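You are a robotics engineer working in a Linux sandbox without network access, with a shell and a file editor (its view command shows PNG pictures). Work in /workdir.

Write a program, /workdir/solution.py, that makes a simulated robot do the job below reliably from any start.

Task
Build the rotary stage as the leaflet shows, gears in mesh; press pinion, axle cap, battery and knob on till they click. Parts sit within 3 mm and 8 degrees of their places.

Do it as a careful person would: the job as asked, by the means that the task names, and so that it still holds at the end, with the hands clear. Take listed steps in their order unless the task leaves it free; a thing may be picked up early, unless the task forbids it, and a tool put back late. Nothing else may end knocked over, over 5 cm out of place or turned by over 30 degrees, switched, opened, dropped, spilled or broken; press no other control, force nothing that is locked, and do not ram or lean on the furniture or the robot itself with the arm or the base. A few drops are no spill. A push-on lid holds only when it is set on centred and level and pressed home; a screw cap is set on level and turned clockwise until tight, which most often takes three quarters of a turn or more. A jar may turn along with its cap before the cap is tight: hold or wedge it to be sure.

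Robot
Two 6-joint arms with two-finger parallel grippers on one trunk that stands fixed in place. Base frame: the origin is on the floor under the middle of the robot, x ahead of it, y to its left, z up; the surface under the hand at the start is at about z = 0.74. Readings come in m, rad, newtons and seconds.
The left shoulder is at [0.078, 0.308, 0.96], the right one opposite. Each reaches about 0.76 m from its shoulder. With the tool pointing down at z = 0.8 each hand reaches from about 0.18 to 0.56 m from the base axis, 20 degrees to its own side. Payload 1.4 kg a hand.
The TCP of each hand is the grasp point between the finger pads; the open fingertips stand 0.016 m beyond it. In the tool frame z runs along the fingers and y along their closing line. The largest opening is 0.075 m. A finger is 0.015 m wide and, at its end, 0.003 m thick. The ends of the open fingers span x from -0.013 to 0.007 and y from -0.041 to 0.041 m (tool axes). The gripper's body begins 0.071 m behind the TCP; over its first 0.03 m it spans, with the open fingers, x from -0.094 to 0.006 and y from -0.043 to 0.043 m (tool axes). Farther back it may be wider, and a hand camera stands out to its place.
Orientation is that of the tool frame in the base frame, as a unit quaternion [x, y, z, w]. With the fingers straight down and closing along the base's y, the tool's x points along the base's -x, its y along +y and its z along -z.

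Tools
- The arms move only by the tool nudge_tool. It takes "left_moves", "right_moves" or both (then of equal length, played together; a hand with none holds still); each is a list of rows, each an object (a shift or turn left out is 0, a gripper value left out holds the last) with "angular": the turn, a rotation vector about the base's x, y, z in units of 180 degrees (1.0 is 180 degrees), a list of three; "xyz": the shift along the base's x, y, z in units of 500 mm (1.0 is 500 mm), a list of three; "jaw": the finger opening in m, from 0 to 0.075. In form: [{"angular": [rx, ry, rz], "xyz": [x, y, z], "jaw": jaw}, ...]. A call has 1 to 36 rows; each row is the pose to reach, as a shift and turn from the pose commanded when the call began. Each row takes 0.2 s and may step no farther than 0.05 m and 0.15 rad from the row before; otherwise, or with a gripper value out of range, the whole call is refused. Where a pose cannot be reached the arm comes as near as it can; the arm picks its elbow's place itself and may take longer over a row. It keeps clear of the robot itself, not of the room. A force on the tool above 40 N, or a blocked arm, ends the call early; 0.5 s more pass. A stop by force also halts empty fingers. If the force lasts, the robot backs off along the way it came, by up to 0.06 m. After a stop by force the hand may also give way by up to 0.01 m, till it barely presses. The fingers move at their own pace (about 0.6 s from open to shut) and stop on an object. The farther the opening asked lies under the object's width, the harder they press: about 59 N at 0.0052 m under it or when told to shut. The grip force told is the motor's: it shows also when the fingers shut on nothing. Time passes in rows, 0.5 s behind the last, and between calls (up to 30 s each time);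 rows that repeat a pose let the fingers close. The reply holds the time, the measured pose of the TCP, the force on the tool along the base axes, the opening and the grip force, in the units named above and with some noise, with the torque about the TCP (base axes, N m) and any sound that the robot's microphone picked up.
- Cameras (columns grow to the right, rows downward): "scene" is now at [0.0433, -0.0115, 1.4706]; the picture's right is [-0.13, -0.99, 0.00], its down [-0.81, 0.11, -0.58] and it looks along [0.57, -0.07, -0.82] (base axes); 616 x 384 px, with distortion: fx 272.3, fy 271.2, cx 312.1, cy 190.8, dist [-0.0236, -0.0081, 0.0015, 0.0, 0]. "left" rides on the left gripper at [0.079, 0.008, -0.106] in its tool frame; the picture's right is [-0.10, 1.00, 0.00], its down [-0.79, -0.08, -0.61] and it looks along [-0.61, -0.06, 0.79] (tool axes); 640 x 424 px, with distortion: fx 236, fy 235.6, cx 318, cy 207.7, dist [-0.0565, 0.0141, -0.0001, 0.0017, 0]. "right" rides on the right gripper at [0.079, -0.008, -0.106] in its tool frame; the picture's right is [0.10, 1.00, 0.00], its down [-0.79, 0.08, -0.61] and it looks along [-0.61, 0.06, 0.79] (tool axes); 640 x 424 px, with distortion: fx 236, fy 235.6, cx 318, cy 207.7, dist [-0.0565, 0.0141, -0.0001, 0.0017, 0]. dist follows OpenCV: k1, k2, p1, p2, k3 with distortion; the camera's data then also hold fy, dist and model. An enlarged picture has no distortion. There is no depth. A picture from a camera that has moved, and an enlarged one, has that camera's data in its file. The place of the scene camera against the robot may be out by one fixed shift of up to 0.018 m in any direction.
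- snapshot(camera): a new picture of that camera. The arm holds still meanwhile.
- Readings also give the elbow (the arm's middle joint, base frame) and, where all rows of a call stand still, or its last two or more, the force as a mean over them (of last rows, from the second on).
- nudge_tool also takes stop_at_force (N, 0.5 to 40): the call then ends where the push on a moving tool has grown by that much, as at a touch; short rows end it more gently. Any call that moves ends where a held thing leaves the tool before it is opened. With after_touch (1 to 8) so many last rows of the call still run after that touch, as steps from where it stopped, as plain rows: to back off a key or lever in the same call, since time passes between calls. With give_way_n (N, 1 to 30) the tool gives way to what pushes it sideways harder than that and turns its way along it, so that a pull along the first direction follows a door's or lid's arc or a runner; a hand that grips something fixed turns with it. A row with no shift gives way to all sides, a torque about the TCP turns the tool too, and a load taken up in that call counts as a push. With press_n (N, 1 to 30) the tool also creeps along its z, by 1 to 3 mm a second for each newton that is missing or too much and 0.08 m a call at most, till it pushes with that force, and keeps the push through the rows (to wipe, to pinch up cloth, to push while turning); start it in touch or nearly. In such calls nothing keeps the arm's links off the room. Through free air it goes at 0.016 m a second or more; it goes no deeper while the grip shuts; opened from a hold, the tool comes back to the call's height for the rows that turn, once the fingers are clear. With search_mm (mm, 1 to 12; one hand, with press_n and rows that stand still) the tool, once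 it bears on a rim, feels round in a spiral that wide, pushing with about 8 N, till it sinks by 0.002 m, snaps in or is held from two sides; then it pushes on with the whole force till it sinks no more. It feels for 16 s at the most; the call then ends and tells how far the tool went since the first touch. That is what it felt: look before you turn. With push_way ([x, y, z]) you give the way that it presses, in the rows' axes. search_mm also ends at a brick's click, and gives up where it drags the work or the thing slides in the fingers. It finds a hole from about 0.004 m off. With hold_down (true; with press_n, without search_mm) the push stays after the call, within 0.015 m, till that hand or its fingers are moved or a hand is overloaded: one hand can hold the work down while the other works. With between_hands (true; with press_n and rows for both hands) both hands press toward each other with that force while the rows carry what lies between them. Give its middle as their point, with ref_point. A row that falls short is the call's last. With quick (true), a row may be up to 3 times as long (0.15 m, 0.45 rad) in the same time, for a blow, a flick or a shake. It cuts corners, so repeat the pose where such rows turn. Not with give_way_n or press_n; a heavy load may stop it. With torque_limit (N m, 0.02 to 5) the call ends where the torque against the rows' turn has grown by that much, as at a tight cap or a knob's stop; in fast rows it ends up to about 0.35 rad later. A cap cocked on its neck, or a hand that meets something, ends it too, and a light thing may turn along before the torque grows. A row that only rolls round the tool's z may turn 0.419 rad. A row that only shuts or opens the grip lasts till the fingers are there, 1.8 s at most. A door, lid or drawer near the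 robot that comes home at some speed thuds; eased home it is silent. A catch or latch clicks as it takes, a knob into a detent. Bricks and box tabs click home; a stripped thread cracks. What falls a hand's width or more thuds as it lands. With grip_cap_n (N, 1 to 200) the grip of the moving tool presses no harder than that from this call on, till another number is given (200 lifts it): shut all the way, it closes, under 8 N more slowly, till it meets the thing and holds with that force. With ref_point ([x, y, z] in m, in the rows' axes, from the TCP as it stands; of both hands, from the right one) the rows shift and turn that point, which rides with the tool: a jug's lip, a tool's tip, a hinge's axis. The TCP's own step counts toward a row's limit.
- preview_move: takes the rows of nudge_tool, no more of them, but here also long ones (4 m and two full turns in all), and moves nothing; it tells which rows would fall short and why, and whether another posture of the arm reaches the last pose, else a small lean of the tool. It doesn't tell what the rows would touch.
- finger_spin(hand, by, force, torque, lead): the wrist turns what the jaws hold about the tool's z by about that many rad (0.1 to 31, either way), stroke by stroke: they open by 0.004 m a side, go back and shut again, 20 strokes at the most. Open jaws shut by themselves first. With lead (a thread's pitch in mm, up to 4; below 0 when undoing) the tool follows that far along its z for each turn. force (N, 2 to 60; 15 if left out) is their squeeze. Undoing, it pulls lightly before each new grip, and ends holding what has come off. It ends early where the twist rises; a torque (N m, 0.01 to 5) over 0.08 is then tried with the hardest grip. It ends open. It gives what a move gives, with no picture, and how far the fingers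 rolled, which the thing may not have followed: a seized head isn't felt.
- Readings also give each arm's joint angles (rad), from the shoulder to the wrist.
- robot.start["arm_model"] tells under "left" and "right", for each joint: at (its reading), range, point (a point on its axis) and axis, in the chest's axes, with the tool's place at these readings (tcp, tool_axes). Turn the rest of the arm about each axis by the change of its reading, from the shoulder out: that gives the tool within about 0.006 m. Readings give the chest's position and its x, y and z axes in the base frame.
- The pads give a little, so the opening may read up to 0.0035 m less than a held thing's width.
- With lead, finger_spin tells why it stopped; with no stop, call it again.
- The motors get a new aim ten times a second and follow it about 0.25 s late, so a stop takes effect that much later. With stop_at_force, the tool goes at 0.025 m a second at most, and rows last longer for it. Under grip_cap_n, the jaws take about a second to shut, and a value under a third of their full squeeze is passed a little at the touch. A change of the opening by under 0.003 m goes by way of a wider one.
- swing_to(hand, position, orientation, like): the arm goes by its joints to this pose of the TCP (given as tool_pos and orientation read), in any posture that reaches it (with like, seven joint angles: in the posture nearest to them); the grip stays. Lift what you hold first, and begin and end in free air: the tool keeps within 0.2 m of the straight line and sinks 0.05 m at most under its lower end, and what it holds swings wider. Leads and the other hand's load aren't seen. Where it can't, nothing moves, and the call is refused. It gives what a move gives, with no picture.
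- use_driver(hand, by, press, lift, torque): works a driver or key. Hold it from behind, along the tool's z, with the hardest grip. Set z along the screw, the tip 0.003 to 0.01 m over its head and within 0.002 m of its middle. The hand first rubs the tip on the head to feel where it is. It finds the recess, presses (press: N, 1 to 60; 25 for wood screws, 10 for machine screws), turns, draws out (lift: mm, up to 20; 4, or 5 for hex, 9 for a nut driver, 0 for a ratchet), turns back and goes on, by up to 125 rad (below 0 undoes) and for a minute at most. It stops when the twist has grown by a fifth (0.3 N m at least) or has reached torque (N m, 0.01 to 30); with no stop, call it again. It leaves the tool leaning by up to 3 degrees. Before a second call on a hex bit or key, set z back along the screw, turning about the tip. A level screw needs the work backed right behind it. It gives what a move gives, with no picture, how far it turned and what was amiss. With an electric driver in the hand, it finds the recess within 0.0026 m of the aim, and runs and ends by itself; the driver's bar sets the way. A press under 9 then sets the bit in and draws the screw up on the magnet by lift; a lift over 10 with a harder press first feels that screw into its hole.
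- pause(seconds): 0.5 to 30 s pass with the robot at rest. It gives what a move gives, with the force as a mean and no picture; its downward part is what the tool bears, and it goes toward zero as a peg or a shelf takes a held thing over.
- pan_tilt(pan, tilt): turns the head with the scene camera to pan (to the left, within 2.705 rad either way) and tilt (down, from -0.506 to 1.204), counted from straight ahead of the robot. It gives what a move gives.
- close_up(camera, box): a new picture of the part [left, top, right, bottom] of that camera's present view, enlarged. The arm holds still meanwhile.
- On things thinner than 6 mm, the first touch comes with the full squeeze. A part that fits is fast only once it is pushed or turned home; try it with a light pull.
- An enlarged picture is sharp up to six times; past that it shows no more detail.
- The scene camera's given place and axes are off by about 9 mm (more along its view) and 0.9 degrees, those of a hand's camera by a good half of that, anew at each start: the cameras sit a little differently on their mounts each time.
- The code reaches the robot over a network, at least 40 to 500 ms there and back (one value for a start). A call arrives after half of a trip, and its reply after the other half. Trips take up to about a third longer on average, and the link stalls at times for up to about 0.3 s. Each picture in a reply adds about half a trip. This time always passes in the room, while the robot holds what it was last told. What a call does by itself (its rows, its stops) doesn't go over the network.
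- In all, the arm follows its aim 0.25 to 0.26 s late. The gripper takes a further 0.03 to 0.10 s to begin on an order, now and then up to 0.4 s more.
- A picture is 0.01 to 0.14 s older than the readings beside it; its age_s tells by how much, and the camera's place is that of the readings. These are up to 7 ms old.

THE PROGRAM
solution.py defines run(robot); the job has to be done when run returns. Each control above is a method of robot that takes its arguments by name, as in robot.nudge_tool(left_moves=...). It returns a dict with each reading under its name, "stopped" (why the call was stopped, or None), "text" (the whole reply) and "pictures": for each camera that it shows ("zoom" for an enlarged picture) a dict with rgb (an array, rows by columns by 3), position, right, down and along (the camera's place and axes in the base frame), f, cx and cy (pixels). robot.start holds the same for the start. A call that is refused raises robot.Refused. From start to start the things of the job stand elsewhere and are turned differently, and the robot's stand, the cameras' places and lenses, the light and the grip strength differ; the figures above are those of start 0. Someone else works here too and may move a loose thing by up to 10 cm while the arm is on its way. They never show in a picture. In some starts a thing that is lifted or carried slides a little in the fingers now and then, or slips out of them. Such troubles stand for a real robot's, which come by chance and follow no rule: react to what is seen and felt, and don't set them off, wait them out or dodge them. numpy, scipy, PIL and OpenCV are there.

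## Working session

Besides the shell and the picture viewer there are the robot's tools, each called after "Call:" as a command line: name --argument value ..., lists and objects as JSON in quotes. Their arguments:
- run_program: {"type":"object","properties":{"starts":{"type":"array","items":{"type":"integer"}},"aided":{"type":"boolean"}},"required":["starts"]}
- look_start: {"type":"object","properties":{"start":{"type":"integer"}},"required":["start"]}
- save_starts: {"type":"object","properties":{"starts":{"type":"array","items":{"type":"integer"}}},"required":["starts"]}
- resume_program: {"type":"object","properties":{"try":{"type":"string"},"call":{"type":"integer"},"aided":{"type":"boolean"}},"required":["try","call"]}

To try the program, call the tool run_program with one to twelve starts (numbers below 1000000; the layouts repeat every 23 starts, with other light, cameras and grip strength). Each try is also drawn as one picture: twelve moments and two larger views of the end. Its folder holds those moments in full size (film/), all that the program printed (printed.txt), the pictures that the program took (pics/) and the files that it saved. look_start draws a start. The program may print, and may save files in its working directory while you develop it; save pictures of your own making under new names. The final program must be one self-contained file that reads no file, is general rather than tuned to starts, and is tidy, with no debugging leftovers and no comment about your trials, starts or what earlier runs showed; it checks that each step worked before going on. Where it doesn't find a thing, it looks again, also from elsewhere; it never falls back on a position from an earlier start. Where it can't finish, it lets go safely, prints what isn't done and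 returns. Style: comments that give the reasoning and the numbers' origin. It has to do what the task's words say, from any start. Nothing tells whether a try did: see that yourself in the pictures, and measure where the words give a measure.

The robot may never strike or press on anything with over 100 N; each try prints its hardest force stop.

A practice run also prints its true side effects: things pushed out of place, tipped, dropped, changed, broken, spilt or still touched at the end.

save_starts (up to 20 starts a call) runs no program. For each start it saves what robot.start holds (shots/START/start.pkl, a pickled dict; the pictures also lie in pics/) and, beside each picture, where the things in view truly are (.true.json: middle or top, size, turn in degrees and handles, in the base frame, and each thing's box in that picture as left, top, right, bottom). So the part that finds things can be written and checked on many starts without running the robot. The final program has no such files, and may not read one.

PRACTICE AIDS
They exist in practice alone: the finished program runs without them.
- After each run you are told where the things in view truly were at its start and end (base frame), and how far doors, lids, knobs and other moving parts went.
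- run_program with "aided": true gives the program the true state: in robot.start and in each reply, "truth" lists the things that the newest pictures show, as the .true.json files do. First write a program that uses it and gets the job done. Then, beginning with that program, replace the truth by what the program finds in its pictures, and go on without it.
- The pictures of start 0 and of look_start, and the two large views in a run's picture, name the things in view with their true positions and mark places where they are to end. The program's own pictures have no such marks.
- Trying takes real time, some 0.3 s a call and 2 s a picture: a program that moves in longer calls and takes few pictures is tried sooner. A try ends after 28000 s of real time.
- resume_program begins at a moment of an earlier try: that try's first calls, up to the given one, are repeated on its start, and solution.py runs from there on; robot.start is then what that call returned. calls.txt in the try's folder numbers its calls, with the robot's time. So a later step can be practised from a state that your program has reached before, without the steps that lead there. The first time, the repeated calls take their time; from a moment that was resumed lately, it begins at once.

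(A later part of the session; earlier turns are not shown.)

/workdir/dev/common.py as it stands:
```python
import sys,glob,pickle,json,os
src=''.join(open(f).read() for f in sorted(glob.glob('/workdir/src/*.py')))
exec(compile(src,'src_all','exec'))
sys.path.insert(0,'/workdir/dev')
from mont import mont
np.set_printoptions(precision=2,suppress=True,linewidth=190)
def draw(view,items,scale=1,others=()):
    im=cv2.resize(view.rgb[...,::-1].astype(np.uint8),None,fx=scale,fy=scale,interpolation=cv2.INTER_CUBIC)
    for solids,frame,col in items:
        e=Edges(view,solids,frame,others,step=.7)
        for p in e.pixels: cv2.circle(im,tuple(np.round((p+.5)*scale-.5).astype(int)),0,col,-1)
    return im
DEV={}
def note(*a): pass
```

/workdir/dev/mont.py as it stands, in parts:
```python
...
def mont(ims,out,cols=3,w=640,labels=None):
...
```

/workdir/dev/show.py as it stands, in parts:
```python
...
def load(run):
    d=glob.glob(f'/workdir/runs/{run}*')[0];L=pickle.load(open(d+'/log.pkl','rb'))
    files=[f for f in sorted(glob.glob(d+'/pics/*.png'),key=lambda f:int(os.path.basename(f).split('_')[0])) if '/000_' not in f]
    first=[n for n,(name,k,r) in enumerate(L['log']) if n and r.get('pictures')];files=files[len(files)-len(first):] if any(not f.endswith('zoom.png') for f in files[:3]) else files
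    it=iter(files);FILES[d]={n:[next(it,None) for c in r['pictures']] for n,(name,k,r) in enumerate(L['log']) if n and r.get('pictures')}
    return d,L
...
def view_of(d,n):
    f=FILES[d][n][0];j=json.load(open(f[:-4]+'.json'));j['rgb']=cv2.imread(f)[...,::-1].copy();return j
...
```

Call:
run_program --starts '[73,75,76]' --aided true

```text
start 73: the program ran to its end; ended at 787 s after 315 calls; force stops 0; side effects: none; picture: runs/032_start73/film.png
truly, at the start (base frame, m): roller post middle [0.471, 0.331, 0.764], turned -149.0 degrees; roller post middle [0.303, 0.234, 0.764], turned 120.0 degrees; roller post middle [0.358, 0.324, 0.764], turned -82.0 degrees; brass bush middle [0.429, 0.39, 0.752], turned 118.0 degrees; gear motor middle [0.309, -0.149, 0.756], turned 125.0 degrees; yellow idler gear middle [0.664, -0.264, 0.745], turned 156.0 degrees; blue drive gear middle [0.533, -0.286, 0.752], turned 112.0 degrees; stage platter middle [0.465, 0.177, 0.759], turned -77.0 degrees; red pinion middle [0.361, -0.316, 0.749], turned 176.0 degrees; axle cap middle [0.316, -0.033, 0.746], turned -15.0 degrees; stage battery middle [0.38, -0.373, 0.752], turned -163.0 degrees; speed knob middle [0.608, -0.164, 0.748], turned 45.0 degrees; platter rest middle [0.465, 0.177, 0.75], turned -87.0 degrees; stage base middle [0.468, -0.055, 0.767], turned -90.0 degrees
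truly, at the end (base frame, m): roller post middle [0.471, 0.331, 0.764], turned -149.0 degrees; roller post middle [0.303, 0.234, 0.764], turned 120.0 degrees; roller post middle [0.358, 0.324, 0.764], turned -82.0 degrees; brass bush middle [0.453, 0.102, 0.78], turned 87.0 degrees; gear motor middle [0.309, -0.149, 0.756], turned 125.0 degrees; yellow idler gear middle [0.664, -0.264, 0.745], turned 156.0 degrees; blue drive gear middle [0.533, -0.286, 0.752], turned 112.0 degrees; stage platter middle [0.465, 0.177, 0.759], turned -77.0 degrees; red pinion middle [0.361, -0.316, 0.749], turned 176.0 degrees; axle cap middle [0.316, -0.033, 0.746], turned -15.0 degrees; stage battery middle [0.38, -0.373, 0.752], turned -163.0 degrees; speed knob middle [0.608, -0.164, 0.748], turned 45.0 degrees; platter rest middle [0.465, 0.177, 0.75], turned -87.0 degrees; stage base middle [0.468, -0.055, 0.767], turned -90.0 degrees; beech test block middle [0.363, -0.795, 0.757], turned -85.0 degrees; bouillon box middle [0.463, -0.795, 0.756], turned -96.0 degrees
dropped; looking again
the bush is nowhere to be seen; looking again
no hand can get at the bush; looking again
the bush is nowhere to be seen; looking again
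the bush is nowhere to be seen; looking again
no hand can get at the bush; looking again
the bush is nowhere to be seen; looking again
the bush is nowhere to be seen; looking again
the bush is nowhere to be seen; looking again
the bush is nowhere to be seen; looking again
the bush is nowhere to be seen; looking again
the bush is nowhere to be seen; looking again
no hand can get at the bush; looking again
no hand can get at the bush; looking again
Traceback (most recent call last):
  File "solution.py", line 2038, in run
    try: _run(robot)
         ~~~~^^^^^^^
  File "solution.py", line 2058, in _run
    if name in ONLY: job.step(name,seat)
                     ~~~~~~~~^^^^^^^^^^^
  File "solution.py", line 1964, in step
    raise Trouble(f"gave up on the {name}")
<run_path>.Trouble: gave up on the bush

start 75: the program ran to its end; ended at 2065 s after 807 calls; force stops 0; side effects: none; picture: runs/032_start75/film.png
truly, at the start (base frame, m): roller post middle [0.345, 0.207, 0.764], turned 172.0 degrees; roller post middle [0.433, 0.462, 0.764], turned -48.0 degrees; roller post middle [0.296, 0.214, 0.764], turned -152.0 degrees; brass bush middle [0.31, 0.048, 0.752], turned 162.0 degrees; gear motor middle [0.578, -0.278, 0.756], turned 113.0 degrees; yellow idler gear middle [0.329, -0.066, 0.745], turned -180.0 degrees; blue drive gear middle [0.586, -0.128, 0.752], turned -139.0 degrees; stage platter middle [0.491, 0.294, 0.759], turned -81.0 degrees; red pinion middle [0.382, -0.284, 0.749], turned -126.0 degrees; axle cap middle [0.621, -0.008, 0.746], turned 33.0 degrees; stage battery middle [0.447, -0.188, 0.752], turned 114.0 degrees; speed knob middle [0.341, -0.138, 0.748], turned 148.0 degrees; platter rest middle [0.491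, 0.294, 0.75], turned -91.0 degrees; stage base middle [0.468, 0.045, 0.767], turned -90.0 degrees
truly, at the end (base frame, m): roller post middle [0.345, 0.207, 0.764], turned 172.0 degrees; roller post middle [0.433, 0.462, 0.764], turned -48.0 degrees; roller post middle [0.296, 0.214, 0.764], turned -152.0 degrees; brass bush middle [0.468, 0.045, 0.764], turned 51.0 degrees; gear motor middle [0.472, -0.119, 0.755], turned -100.0 degrees; yellow idler gear middle [0.329, -0.066, 0.745], turned -180.0 degrees; blue drive gear middle [0.586, -0.128, 0.752], turned -139.0 degrees; stage platter middle [0.491, 0.294, 0.759], turned -81.0 degrees; red pinion middle [0.382, -0.284, 0.749], turned -126.0 degrees; stage battery middle [0.447, -0.188, 0.752], turned 114.0 degrees; speed knob middle [0.341, -0.138, 0.748], turned 148.0 degrees; stage base middle [0.468, 0.045, 0.767], turned -90.0 degrees; platter rest middle [0.491, 0.294, 0.75], turned -91.0 degrees; beech test block middle [0.363, -0.695, 0.757], turned -85.0 degrees; rotary stage leaflet middle [0.803, -0.041, 0.873], turned -100.0 degrees; bouillon box middle [0.463, -0.695, 0.756], turned -96.0 degrees
dropped; looking again
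dropped; looking again
the motor is nowhere to be seen; looking again
the motor is nowhere to be seen; looking again
the motor is nowhere to be seen; looking again
the motor is nowhere to be seen; looking again
the motor is nowhere to be seen; looking again
the right camera doesn't show the motor where it was; looking again
the motor is nowhere to be seen; looking again
the left camera doesn't show the motor where it was; looking again
the motor is nowhere to be seen; looking again
the motor is nowhere to be seen; looking again
the motor is nowhere to be seen; looking again
the motor is nowhere to be seen; looking again
the left camera doesn't show the motor where it was; looking again
Traceback (most recent call last):
  File "solution.py", line 2038, in run
    try: _run(robot)
         ~~~~^^^^^^^
  File "solution.py", line 2058, in _run
    if name in ONLY: job.step(name,seat)
                     ~~~~~~~~^^^^^^^^^^^
  File "solution.py", line 1964, in step
    raise Trouble(f"gave up on the {name}")
<run_path>.Trouble: gave up on the motor

start 76: the program ran to its end; ended at 658 s after 335 calls; force stops 0; side effects: none; picture: runs/032_start76/film.png
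truly, at the start (base frame, m): roller post middle [0.293, 0.248, 0.764], turned 128.0 degrees; roller post middle [0.638, 0.023, 0.764], turned -168.0 degrees; roller post middle [0.404, 0.276, 0.764], turned 176.0 degrees; brass bush middle [0.404, 0.087, 0.752], turned 85.0 degrees; gear motor middle [0.331, -0.192, 0.756], turned 26.0 degrees; yellow idler gear middle [0.413, -0.454, 0.745], turned 61.0 degrees; blue drive gear middle [0.548, -0.252, 0.752], turned 170.0 degrees; stage platter middle [0.548, 0.175, 0.759], turned -84.0 degrees; red pinion middle [0.659, -0.339, 0.749], turned -67.0 degrees; axle cap middle [0.417, -0.373, 0.746], turned 124.0 degrees; stage battery middle [0.418, -0.29, 0.752], turned 96.0 degrees; speed knob middle [0.528, -0.327, 0.748], turned -32.0 degrees; stage base middle [0.468, -0.055, 0.767], turned -90.0 degrees; platter rest middle [0.548, 0.175, 0.75], turned -94.0 degrees
truly, at the end (base frame, m): roller post middle [0.293, 0.248, 0.764], turned 128.0 degrees; roller post middle [0.638, 0.023, 0.764], turned -168.0 degrees; roller post middle [0.404, 0.276, 0.764], turned 176.0 degrees; brass bush middle [0.468, -0.055, 0.764], turned 159.0 degrees; gear motor middle [0.465, -0.117, 0.768], turned -90.0 degrees; yellow idler gear middle [0.495, -0.102, 0.781], turned -30.0 degrees; blue drive gear middle [0.548, -0.252, 0.752], turned 170.0 degrees; stage platter middle [0.548, 0.175, 0.759], turned -84.0 degrees; red pinion middle [0.465, -0.117, 0.785], turned -126.0 degrees; axle cap middle [0.495, -0.102, 0.792], turned -146.0 degrees; stage battery middle [0.418, -0.29, 0.752], turned 96.0 degrees; speed knob middle [0.528, -0.327, 0.748], turned -32.0 degrees; beech test block middle [0.363, -0.795,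 0.757], turned -85.0 degrees; bouillon box middle [0.463, -0.795, 0.756], turned -96.0 degrees
the bush is not in the fingers as it should be; looking again
dropped; looking again
dropped; looking again
dropped; looking again
the right arm was stopped on its way: stopped in row 10 (right hand): the held thing left the tool; the commanded pose is now the measured one; looking again
dropped; looking again
dropped; looking again
done
```

```bash
cd /workdir; for d in runs/032*; do echo == $d; grep "DROPPED\|TROUBLE\|ADOPT\|not found\|Error\| tilt .* cost\|!! " $d/notes.txt | grep -v "snap\|TROUBLE dropped" | sed 's/ angles.*//' | cut -c1-140; done
```

```text
== runs/032_start73
[30] bush left tilt 20 width 18 cost 0.9 goal [0. 0. 0.] lean 0
[42] DROPPED bush 0.63 [-139.1  -11.2   72.8]
[50]   not found: bush
[52]    !! nudge_tool left hand out of reach, approached as far as the arm can: row 3 (row 3: joint 4 at its end (1 is at the shoulder); sho
[53]   not found: bush
[54]    !! nudge_tool left hand out of reach, approached as far as the arm can: row 9 (row 9: joint 4 at its end (1 is at the shoulder); sho
[57]   not found: bush
[60]   not found: bush
[66]   not found: bush
[68]   not found: bush
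[71]   not found: bush
[71] TROUBLE the bush is nowhere to be seen 
[77]   not found: bush
[80]   not found: bush
[81]    !! nudge_tool left hand out of reach, approached as far as the arm can: row 7 (row 7: joint 4 at its end (1 is at the shoulder); sho
[83] TROUBLE no hand can get at the bush left hand out of reach, approached as far as the arm can: row 7 (row 7: joint 4 at its end (1 is at
[90]   not found: bush
[93]   not found: bush
[94]    !! nudge_tool left hand out of reach, approached as far as the arm can: row 5 (row 5: joint 4 at its end (1 is at the shoulder); sho
[95]   not found: bush
[97]   not found: bush
[102]   not found: bush
[104]   not found: bush
[107]   not found: bush
[107] TROUBLE the bush is nowhere to be seen 
[113]   not found: bush
[116]   not found: bush
[117]    !! nudge_tool left hand out of reach, approached as far as the arm can: row 4 (row 4: joint 4 at its end (1 is at the shoulder); sh
[118]   not found: bush
[120]   not found: bush
[125]   not found: bush
[127]   not found: bush
[130]   not found: bush
[130] TROUBLE the bush is nowhere to be seen 
[136]   not found: bush
[139]   not found: bush
[140]    !! nudge_tool left hand out of reach, approached as far as the arm can: row 9 (row 9: joint 4 at its end (1 is at the shoulder); sh
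[143] TROUBLE no hand can get at the bush left hand out of reach, approached as far as the arm can: row 9 (row 9: joint 4 at its end (1 is a
[150]   not found: bush
[153]   not found: bush
[154]    !! nudge_tool left hand out of reach, approached as far as the arm can: row 9 (row 9: joint 4 at its end (1 is at the shoulder); sh
[156]   not found: bush
[159]   not found: bush
[165]   not found: bush
[167]   not found: bush
[170]   not found: bush
[170] TROUBLE the bush is nowhere to be seen 
[176]   not found: bush
[179]   not found: bush
[180]    !! nudge_tool left hand out of reach, approached as far as the arm can: row 5 (row 5: joint 4 at its end (1 is at the shoulder); sh
[181]   not found: bush
[183]   not found: bush
[188]   not found: bush
[190]   not found: bush
[193]   not found: bush
[193] TROUBLE the bush is nowhere to be seen 
[199]   not found: bush
[202]   not found: bush
[203]    !! nudge_tool left hand out of reach, approached as far as the arm can: row 5 (row 5: joint 4 at its end (1 is at the shoulder); sh
[204]   not found: bush
[206]   not found: bush
[212]   not found: bush
[214]   not found: bush
[217]   not found: bush
[217] TROUBLE the bush is nowhere to be seen 
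[223]   not found: bush
[226]   not found: bush
[227]    !! nudge_tool left hand out of reach, approached as far as the arm can: row 5 (row 5: joint 4 at its end (1 is at the shoulder); sh
[228]   not found: bush
[230]   not found: bush
[236]   not found: bush
[238]   not found: bush
[241]   not found: bush
[241] TROUBLE the bush is nowhere to be seen 
[247]   not found: bush
[250]   not found: bush
[251]    !! nudge_tool left hand out of reach, approached as far as the arm can: row 5 (row 5: joint 4 at its end (1 is at the shoulder); sh
[252]   not found: bush
[254]   not found: bush
[260]   not found: bush
[262]   not found: bush
[265]   not found: bush
[265] TROUBLE the bush is nowhere to be seen 
[271]   not found: bush
[274]   not found: bush
[275]    !! nudge_tool left hand out of reach, approached as far as the arm can: row 4 (row 4: joint 4 at its end (1 is at the shoulder); sh
[276]   not found: bush
[278]   not found: bush
[285]   not found: bush
[287]   not found: bush
[290]   not found: bush
[290] TROUBLE the bush is nowhere to be seen 
[296]   not found: bush
[299]   not found: bush
[300]    !! nudge_tool left hand out of reach, approached as far as the arm can: row 7 (row 7: joint 4 at its end (1 is at the shoulder); sh
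[302] TROUBLE no hand can get at the bush left hand out of reach, approached as far as the arm can: row 7 (row 7: joint 4 at its end (1 is a
[309]   not found: bush
[312]   not found: bush
[313]    !! nudge_tool left hand out of reach, approached as far as the arm can: row 6 (row 6: joint 4 at its end (1 is at the shoulder); sh
[315] TROUBLE no hand can get at the bush left hand out of reach, approached as far as the arm can: row 6 (row 6: joint 4 at its end (1 is a
== runs/032_start75
[30] bush left tilt 0 width 18 cost 0.6 goal [0. 0. 0.] lean 0
[45] DROPPED bush 0.51 [ -1.1 -49.4  71.7]
[54] bush left tilt 0 width 18 cost 0.8 goal [0. 0. 0.] lean 0
[57] bush left tilt 0 width 18 cost 0.6 goal [0. 0. 0.] lean 0
[88] motor right tilt 27 width 36 cost 0.5 goal [62.5 -2.2  0. ] lean 0
[100] DROPPED motor 0.91 [64.1 -0.5 74. ]
[114]   not found: motor
[115]    !! nudge_tool left hand out of reach, approached as far as the arm can: row 19 (row 19: joint 4 at its end (1 is at the shoulder); 
[117]   not found: motor
[118]    !! nudge_tool left hand out of reach, approached as far as the arm can: row 6 (row 6: joint 4 at its end (1 is at the shoulder); sh
[125]   not found: motor
[126]    !! nudge_tool left hand out of reach, approached as far as the arm can: row 9 (row 9: joint 4 at its end (1 is at the shoulder); sh
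[128]   not found: motor
[139]   not found: motor
[142]   not found: motor
[151]   not found: motor
[151] TROUBLE the motor is nowhere to be seen 
[164]   not found: motor
[165]    !! nudge_tool left hand out of reach, approached as far as the arm can: row 19 (row 19: joint 4 at its end (1 is at the shoulder); 
[167]   not found: motor
[168]    !! nudge_tool left hand out of reach, approached as far as the arm can: row 5 (row 5: joint 4 at its end (1 is at the shoulder); sh
[174]   not found: motor
[175]    !! nudge_tool left hand out of reach, approached as far as the arm can: row 7 (row 7: joint 4 at its end (1 is at the shoulder); sh
[176]   not found: motor
[187]   not found: motor
[195]   not found: motor
[204]   not found: motor
[204] TROUBLE the motor is nowhere to be seen 
[217]   not found: motor
[218]    !! nudge_tool left hand out of reach, approached as far as the arm can: row 20 (row 20: joint 4 at its end (1 is at the shoulder); 
[226]   not found: motor
[227]    !! nudge_tool left hand out of reach, approached as far as the arm can: row 6 (row 6: joint 4 at its end (1 is at the shoulder); sh
[234]   not found: motor
[235]    !! nudge_tool left hand out of reach, approached as far as the arm can: row 5 (row 5: joint 4 at its end (1 is at the shoulder); sh
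[240]   not found: motor
[251]   not found: motor
[259]   not found: motor
[268]   not found: motor
[268] TROUBLE the motor is nowhere to be seen 
[281]   not found: motor
[282]    !! nudge_tool left hand out of reach, approached as far as the arm can: row 20 (row 20: joint 4 at its end (1 is at the shoulder); 
[290]   not found: motor
[291]    !! nudge_tool left hand out of reach, approached as far as the arm can: row 5 (row 5: joint 4 at its end (1 is at the shoulder); sh
[296]   not found: motor
[297]    !! nudge_tool left hand out of reach, approached as far as the arm can: row 6 (row 6: joint 4 at its end (1 is at the shoulder); sh
[298]   not found: motor
[309]   not found: motor
[317]   not found: motor
[326]   not found: motor
[326] TROUBLE the motor is nowhere to be seen 
[339]   not found: motor
[340]    !! nudge_tool left hand out of reach, approached as far as the arm can: row 20 (row 20: joint 4 at its end (1 is at the shoulder); 
[345]   not found: motor
[346]    !! nudge_tool left hand out of reach, approached as far as the arm can: row 5 (row 5: joint 4 at its end (1 is at the shoulder); sh
[352]   not found: motor
[353]    !! nudge_tool left hand out of reach, approached as far as the arm can: row 8 (row 8: joint 4 at its end (1 is at the shoulder); sh
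[357]   not found: motor
[368]   not found: motor
[376]   not found: motor
[385]   not found: motor
[385] TROUBLE the motor is nowhere to be seen 
[398]   not found: motor
[399]    !! nudge_tool left hand out of reach, approached as far as the arm can: row 20 (row 20: joint 4 at its end (1 is at the shoulder); 
[407]   not found: motor
[408]    !! nudge_tool left hand out of reach, approached as far as the arm can: row 3 (row 3: joint 4 at its end (1 is at the shoulder); sh
[414]   not found: motor
[415]    !! nudge_tool left hand out of reach, approached as far as the arm can: row 7 (row 7: joint 4 at its end (1 is at the shoulder); sh
[419]   not found: motor
[430]   not found: motor
[438] motor right tilt 10 width 26 cost 1.7 goal [62.5 -2.2  0. ] lean 0
[439]    !! nudge_tool right hand out of reach, approached as far as the arm can: row 5 (row 5: the arm would meet the robot's body; short b
[440] TROUBLE the right camera doesn't show the motor where it was right hand out of reach, approached as far as the arm can: row 5 (row 5: 
[453]   not found: motor
[454]    !! nudge_tool left hand out of reach, approached as far as the arm can: row 19 (row 19: joint 4 at its end (1 is at the shoulder); 
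[456]   not found: motor
[457]    !! nudge_tool left hand out of reach, approached as far as the arm can: row 5 (row 5: joint 4 at its end (1 is at the shoulder); sh
[463]   not found: motor
[464]    !! nudge_tool left hand out of reach, approached as far as the arm can: row 8 (row 8: joint 4 at its end (1 is at the shoulder); sh
[466]   not found: motor
[477]   not found: motor
[482]   not found: motor
[491]   not found: motor
[491] TROUBLE the motor is nowhere to be seen 
[504]   not found: motor
[505]    !! nudge_tool left hand out of reach, approached as far as the arm can: row 18 (row 18: joint 4 at its end (1 is at the shoulder); 
[510]   not found: motor
[511]    !! nudge_tool left hand out of reach, approached as far as the arm can: row 7 (row 7: joint 4 at its end (1 is at the shoulder); sh
[518]   not found: motor
[519]    !! nudge_tool left hand out of reach, approached as far as the arm can: row 9 (row 9: joint 4 at its end (1 is at the shoulder); sh
[527]   not found: motor
[538]   not found: motor
[546] motor left tilt 25 width 26 cost 3.8 goal [  45. -165.  -12.] lean 0
[551] TROUBLE the left camera doesn't show the motor where it was 
[564]   not found: motor
[565]    !! nudge_tool left hand out of reach, approached as far as the arm can: row 19 (row 19: joint 4 at its end (1 is at the shoulder); 
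[573]   not found: motor
[574]    !! nudge_tool left hand out of reach, approached as far as the arm can: row 2 (row 2: joint 4 at its end (1 is at the shoulder); sh
[580]   not found: motor
[581]    !! nudge_tool left hand out of reach, approached as far as the arm can: row 7 (row 7: joint 4 at its end (1 is at the shoulder); sh
[586]   not found: motor
[597]   not found: motor
[605]   not found: motor
[614]   not found: motor
[614] TROUBLE the motor is nowhere to be seen 
[627]   not found: motor
[628]    !! nudge_tool left hand out of reach, approached as far as the arm can: row 19 (row 19: joint 4 at its end (1 is at the shoulder); 
[636]   not found: motor
[637]    !! nudge_tool left hand out of reach, approached as far as the arm can: row 4 (row 4: joint 4 at its end (1 is at the shoulder); sh
[643]   not found: motor
[644]    !! nudge_tool left hand out of reach, approached as far as the arm can: row 10 (row 10: joint 4 at its end (1 is at the shoulder); 
[648]   not found: motor
[659]   not found: motor
[667]   not found: motor
[676]   not found: motor
[676] TROUBLE the motor is nowhere to be seen 
[689]   not found: motor
[690]    !! nudge_tool left hand out of reach, approached as far as the arm can: row 19 (row 19: joint 4 at its end (1 is at the shoulder); 
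[692]   not found: motor
[693]    !! nudge_tool left hand out of reach, approached as far as the arm can: row 5 (row 5: joint 4 at its end (1 is at the shoulder); sh
[700]   not found: motor
[701]    !! nudge_tool left hand out of reach, approached as far as the arm can: row 9 (row 9: joint 4 at its end (1 is at the shoulder); sh
[705]   not found: motor
[716]   not found: motor
[720]   not found: motor
[729]   not found: motor
[729] TROUBLE the motor is nowhere to be seen 
[742]   not found: motor
[743]    !! nudge_tool left hand out of reach, approached as far as the arm can: row 19 (row 19: joint 4 at its end (1 is at the shoulder); 
[747]   not found: motor
[748]    !! nudge_tool left hand out of reach, approached as far as the arm can: row 5 (row 5: joint 4 at its end (1 is at the shoulder); sh
[754]   not found: motor
[755]    !! nudge_tool left hand out of reach, approached as far as the arm can: row 8 (row 8: joint 4 at its end (1 is at the shoulder); sh
[757]   not found: motor
[768]   not found: motor
[772]   not found: motor
[781]   not found: motor
[781] TROUBLE the motor is nowhere to be seen 
[794]   not found: motor
[795]    !! nudge_tool left hand out of reach, approached as far as the arm can: row 19 (row 19: joint 4 at its end (1 is at the shoulder); 
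[797]   not found: motor
[798]    !! nudge_tool left hand out of reach, approached as far as the arm can: row 5 (row 5: joint 4 at its end (1 is at the shoulder); sh
[805] motor left tilt 6 width 26 cost 9.7 goal [ -86. -165.    6.] lean 90
[807] TROUBLE the left camera doesn't show the motor where it was 
== runs/032_start76
[30] bush right tilt 10 width 18 cost 0.7 goal [0. 0. 0.] lean 0
[40] TROUBLE the bush is not in the fingers as it should be 
[49] bush right tilt 20 width 18 cost 0.8 goal [0. 0. 0.] lean 0
[52] bush right tilt 20 width 18 cost 0.8 goal [0. 0. 0.] lean 0
[62] DROPPED bush 0.32 [-70.2 -42.8  71.3]
[71] bush right tilt 0 width 18 cost 0.6 goal [0. 0. 0.] lean 0
[74] bush right tilt 0 width 18 cost 0.6 goal [0. 0. 0.] lean 0
[107] motor right tilt 27 width 36 cost 0.5 goal [62.5 -2.2  0. ] lean 0
[117] DROPPED motor 0.73 [ 70.8 -16.2  72.5]
[126] motor right tilt 10 width 26 cost 0.7 goal [62.5 -2.2  0. ] lean 0
[129] motor right tilt 10 width 26 cost 0.7 goal [62.5 -2.2  0. ] lean 0
[158] pinion right tilt 38 width 34.8 cost 1.0 goal [62.5 -2.2 24. ] lean 0
[169] DROPPED pinion 0.54 [144.4  68.6  69.4]
[178] pinion right tilt 0 width 34.8 cost 0.1 goal [62.5 -2.2 24. ] lean 0
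[181] pinion right tilt 0 width 34.8 cost 0.1 goal [62.5 -2.2 24. ] lean 0
[190]    !! nudge_tool stopped in row 10 (right hand): the held thing left the tool; the commanded pose is now the measured one
[190] TROUBLE the right arm was stopped on its way: stopped in row 10 (right hand): the held thing left the tool; the commanded pose is now 
[199] pinion right tilt 0 width 34.8 cost 0.0 goal [62.5 -2.2 24. ] lean 0
[202] pinion right tilt 0 width 34.8 cost 0.0 goal [62.5 -2.2 24. ] lean 0
[234] idler right tilt 10 width 40.8 cost 0.1 goal [46.9 27.1 23.8] lean 0
[244] DROPPED idler 0.34 [258.8 -19.7  74.1]
[253] idler right tilt 10 width 40.8 cost 0.1 goal [46.9 27.1 23.8] lean 0
[255] idler right tilt 10 width 40.8 cost 0.1 goal [46.9 27.1 23.8] lean 0
[286] cap right tilt 0 width 16 cost 0.6 goal [46.9 27.1 34. ] lean 0
[297] DROPPED cap 0.51 [160.   -2.6  72.9]
[305] cap right tilt 0 width 16 cost 4.5 goal [ -39.9 -182.9   -4. ] lean 90
[308] cap right tilt 0 width 16 cost 0.6 goal [46.9 27.1 34. ] lean 0
```

```bash
cd /workdir; grep -l "" runs/*/notes.txt | wc -l; grep "TROUBLE" runs/0[12]*/notes.txt runs/03[012]*/notes.txt | grep "not in the fingers\|left the tool" | cut -c1-150; for d in runs/02[0-9]* runs/031*; do grep -q "platter" $d/notes.txt 2>/dev/null && grep -q "bush .* tilt" $d/notes.txt && echo -n "$(basename $d) "; done
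```

```text
80
runs/010_start50/notes.txt:[606] TROUBLE the left arm was stopped on its way: stopped in row 9 (left hand): the held thing left the tool; the commande
runs/010_start54/notes.txt:[91] TROUBLE the motor is not in the fingers as it should be 
runs/010_start54/notes.txt:[111] TROUBLE the motor is not in the fingers as it should be 
runs/010_start54/notes.txt:[131] TROUBLE the motor is not in the fingers as it should be 
runs/010_start54/notes.txt:[151] TROUBLE the motor is not in the fingers as it should be 
runs/010_start54/notes.txt:[171] TROUBLE the motor is not in the fingers as it should be 
runs/010_start54/notes.txt:[191] TROUBLE the motor is not in the fingers as it should be 
runs/012_start59/notes.txt:[111] TROUBLE the pinion is not in the fingers as it should be 
runs/012_start64/notes.txt:[419] TROUBLE the right arm was stopped on its way: stopped in row 10 (right hand): the held thing left the tool; the comma
runs/012_start64/notes.txt:[609] TROUBLE the battery is not in the fingers as it should be 
runs/012_start64/notes.txt:[797] TROUBLE the right arm was stopped on its way: stopped in row 11 (right hand): the held thing left the tool; the comma
runs/027_start92/notes.txt:[42] TROUBLE the right arm was stopped on its way: stopped in row 20 (right hand): the held thing left the tool; the comman
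runs/031_start90/notes.txt:[425] TROUBLE the right arm was stopped on its way: stopped in row 20 (right hand): the held thing left the tool; the comma
runs/032_start76/notes.txt:[40] TROUBLE the bush is not in the fingers as it should be 
runs/032_start76/notes.txt:[190] TROUBLE the right arm was stopped on its way: stopped in row 10 (right hand): the held thing left the tool; the comma
029_start70 029_start74 029_start81 029_start82 029_start87 029_start90 031_start77 031_start81 031_start85 031_start87 031_start90 031_start94 
```

```bash
cd /workdir/dev; python3 - <<'EOF'
from show import *
d,L=load('032_start75');d2,L2=load('032_start73')
print([ (n,k.get('camera'),k.get('box')) for n,(name,k,r) in enumerate(L['log']) if 100<n<116 and name=='close_up'])
print([ (n,k.get('camera'),k.get('box')) for n,(name,k,r) in enumerate(L2['log']) if 42<n<52 and name=='close_up'])
print([(t['name'],t['centre'],t['tilt'],t['yaw']) for t in L['log'][104][2].get('truth',[]) if 'motor' in t['name']])
print(view_of(d,104)['rgb'].shape)
EOF
```

```text
[(104, 'scene', [244, 148, 380, 233]), (105, 'scene', [299, 104, 511, 236]), (106, 'scene', [130, 87, 334, 215]), (107, 'scene', [86, 144, 327, 294]), (108, 'scene', [283, 166, 535, 323]), (109, 'scene', [394, 242, 497, 306]), (110, 'scene', [384, 242, 487, 306]), (111, 'scene', [390, 251, 493, 315]), (112, 'scene', [401, 243, 503, 307]), (113, 'scene', [368, 239, 470, 303]), (114, 'scene', [391, 243, 493, 307])]
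[(46, 'scene', [250, 137, 397, 229]), (47, 'scene', [304, 77, 525, 214]), (48, 'scene', [113, 82, 338, 222]), (49, 'scene', [82, 147, 348, 312]), (50, 'scene', [307, 139, 567, 301])]
[('gear motor', [0.472, -0.119, 0.755], 146, -100.0)]
(385, 616, 3)
```

```bash
cd /workdir/dev; python3 - <<'EOF'
from show import *
d,L=load('032_start75');d2,L2=load('032_start73')
im=lambda d,n: view_of(d,n)['rgb'][...,::-1]
mont([im(d,105),im(d,108),im(d,109),im(d2,48),im(d2,49),im(d2,53)],'/workdir/pics/m.png',3,560)
EOF
```

```text
(no output)
```

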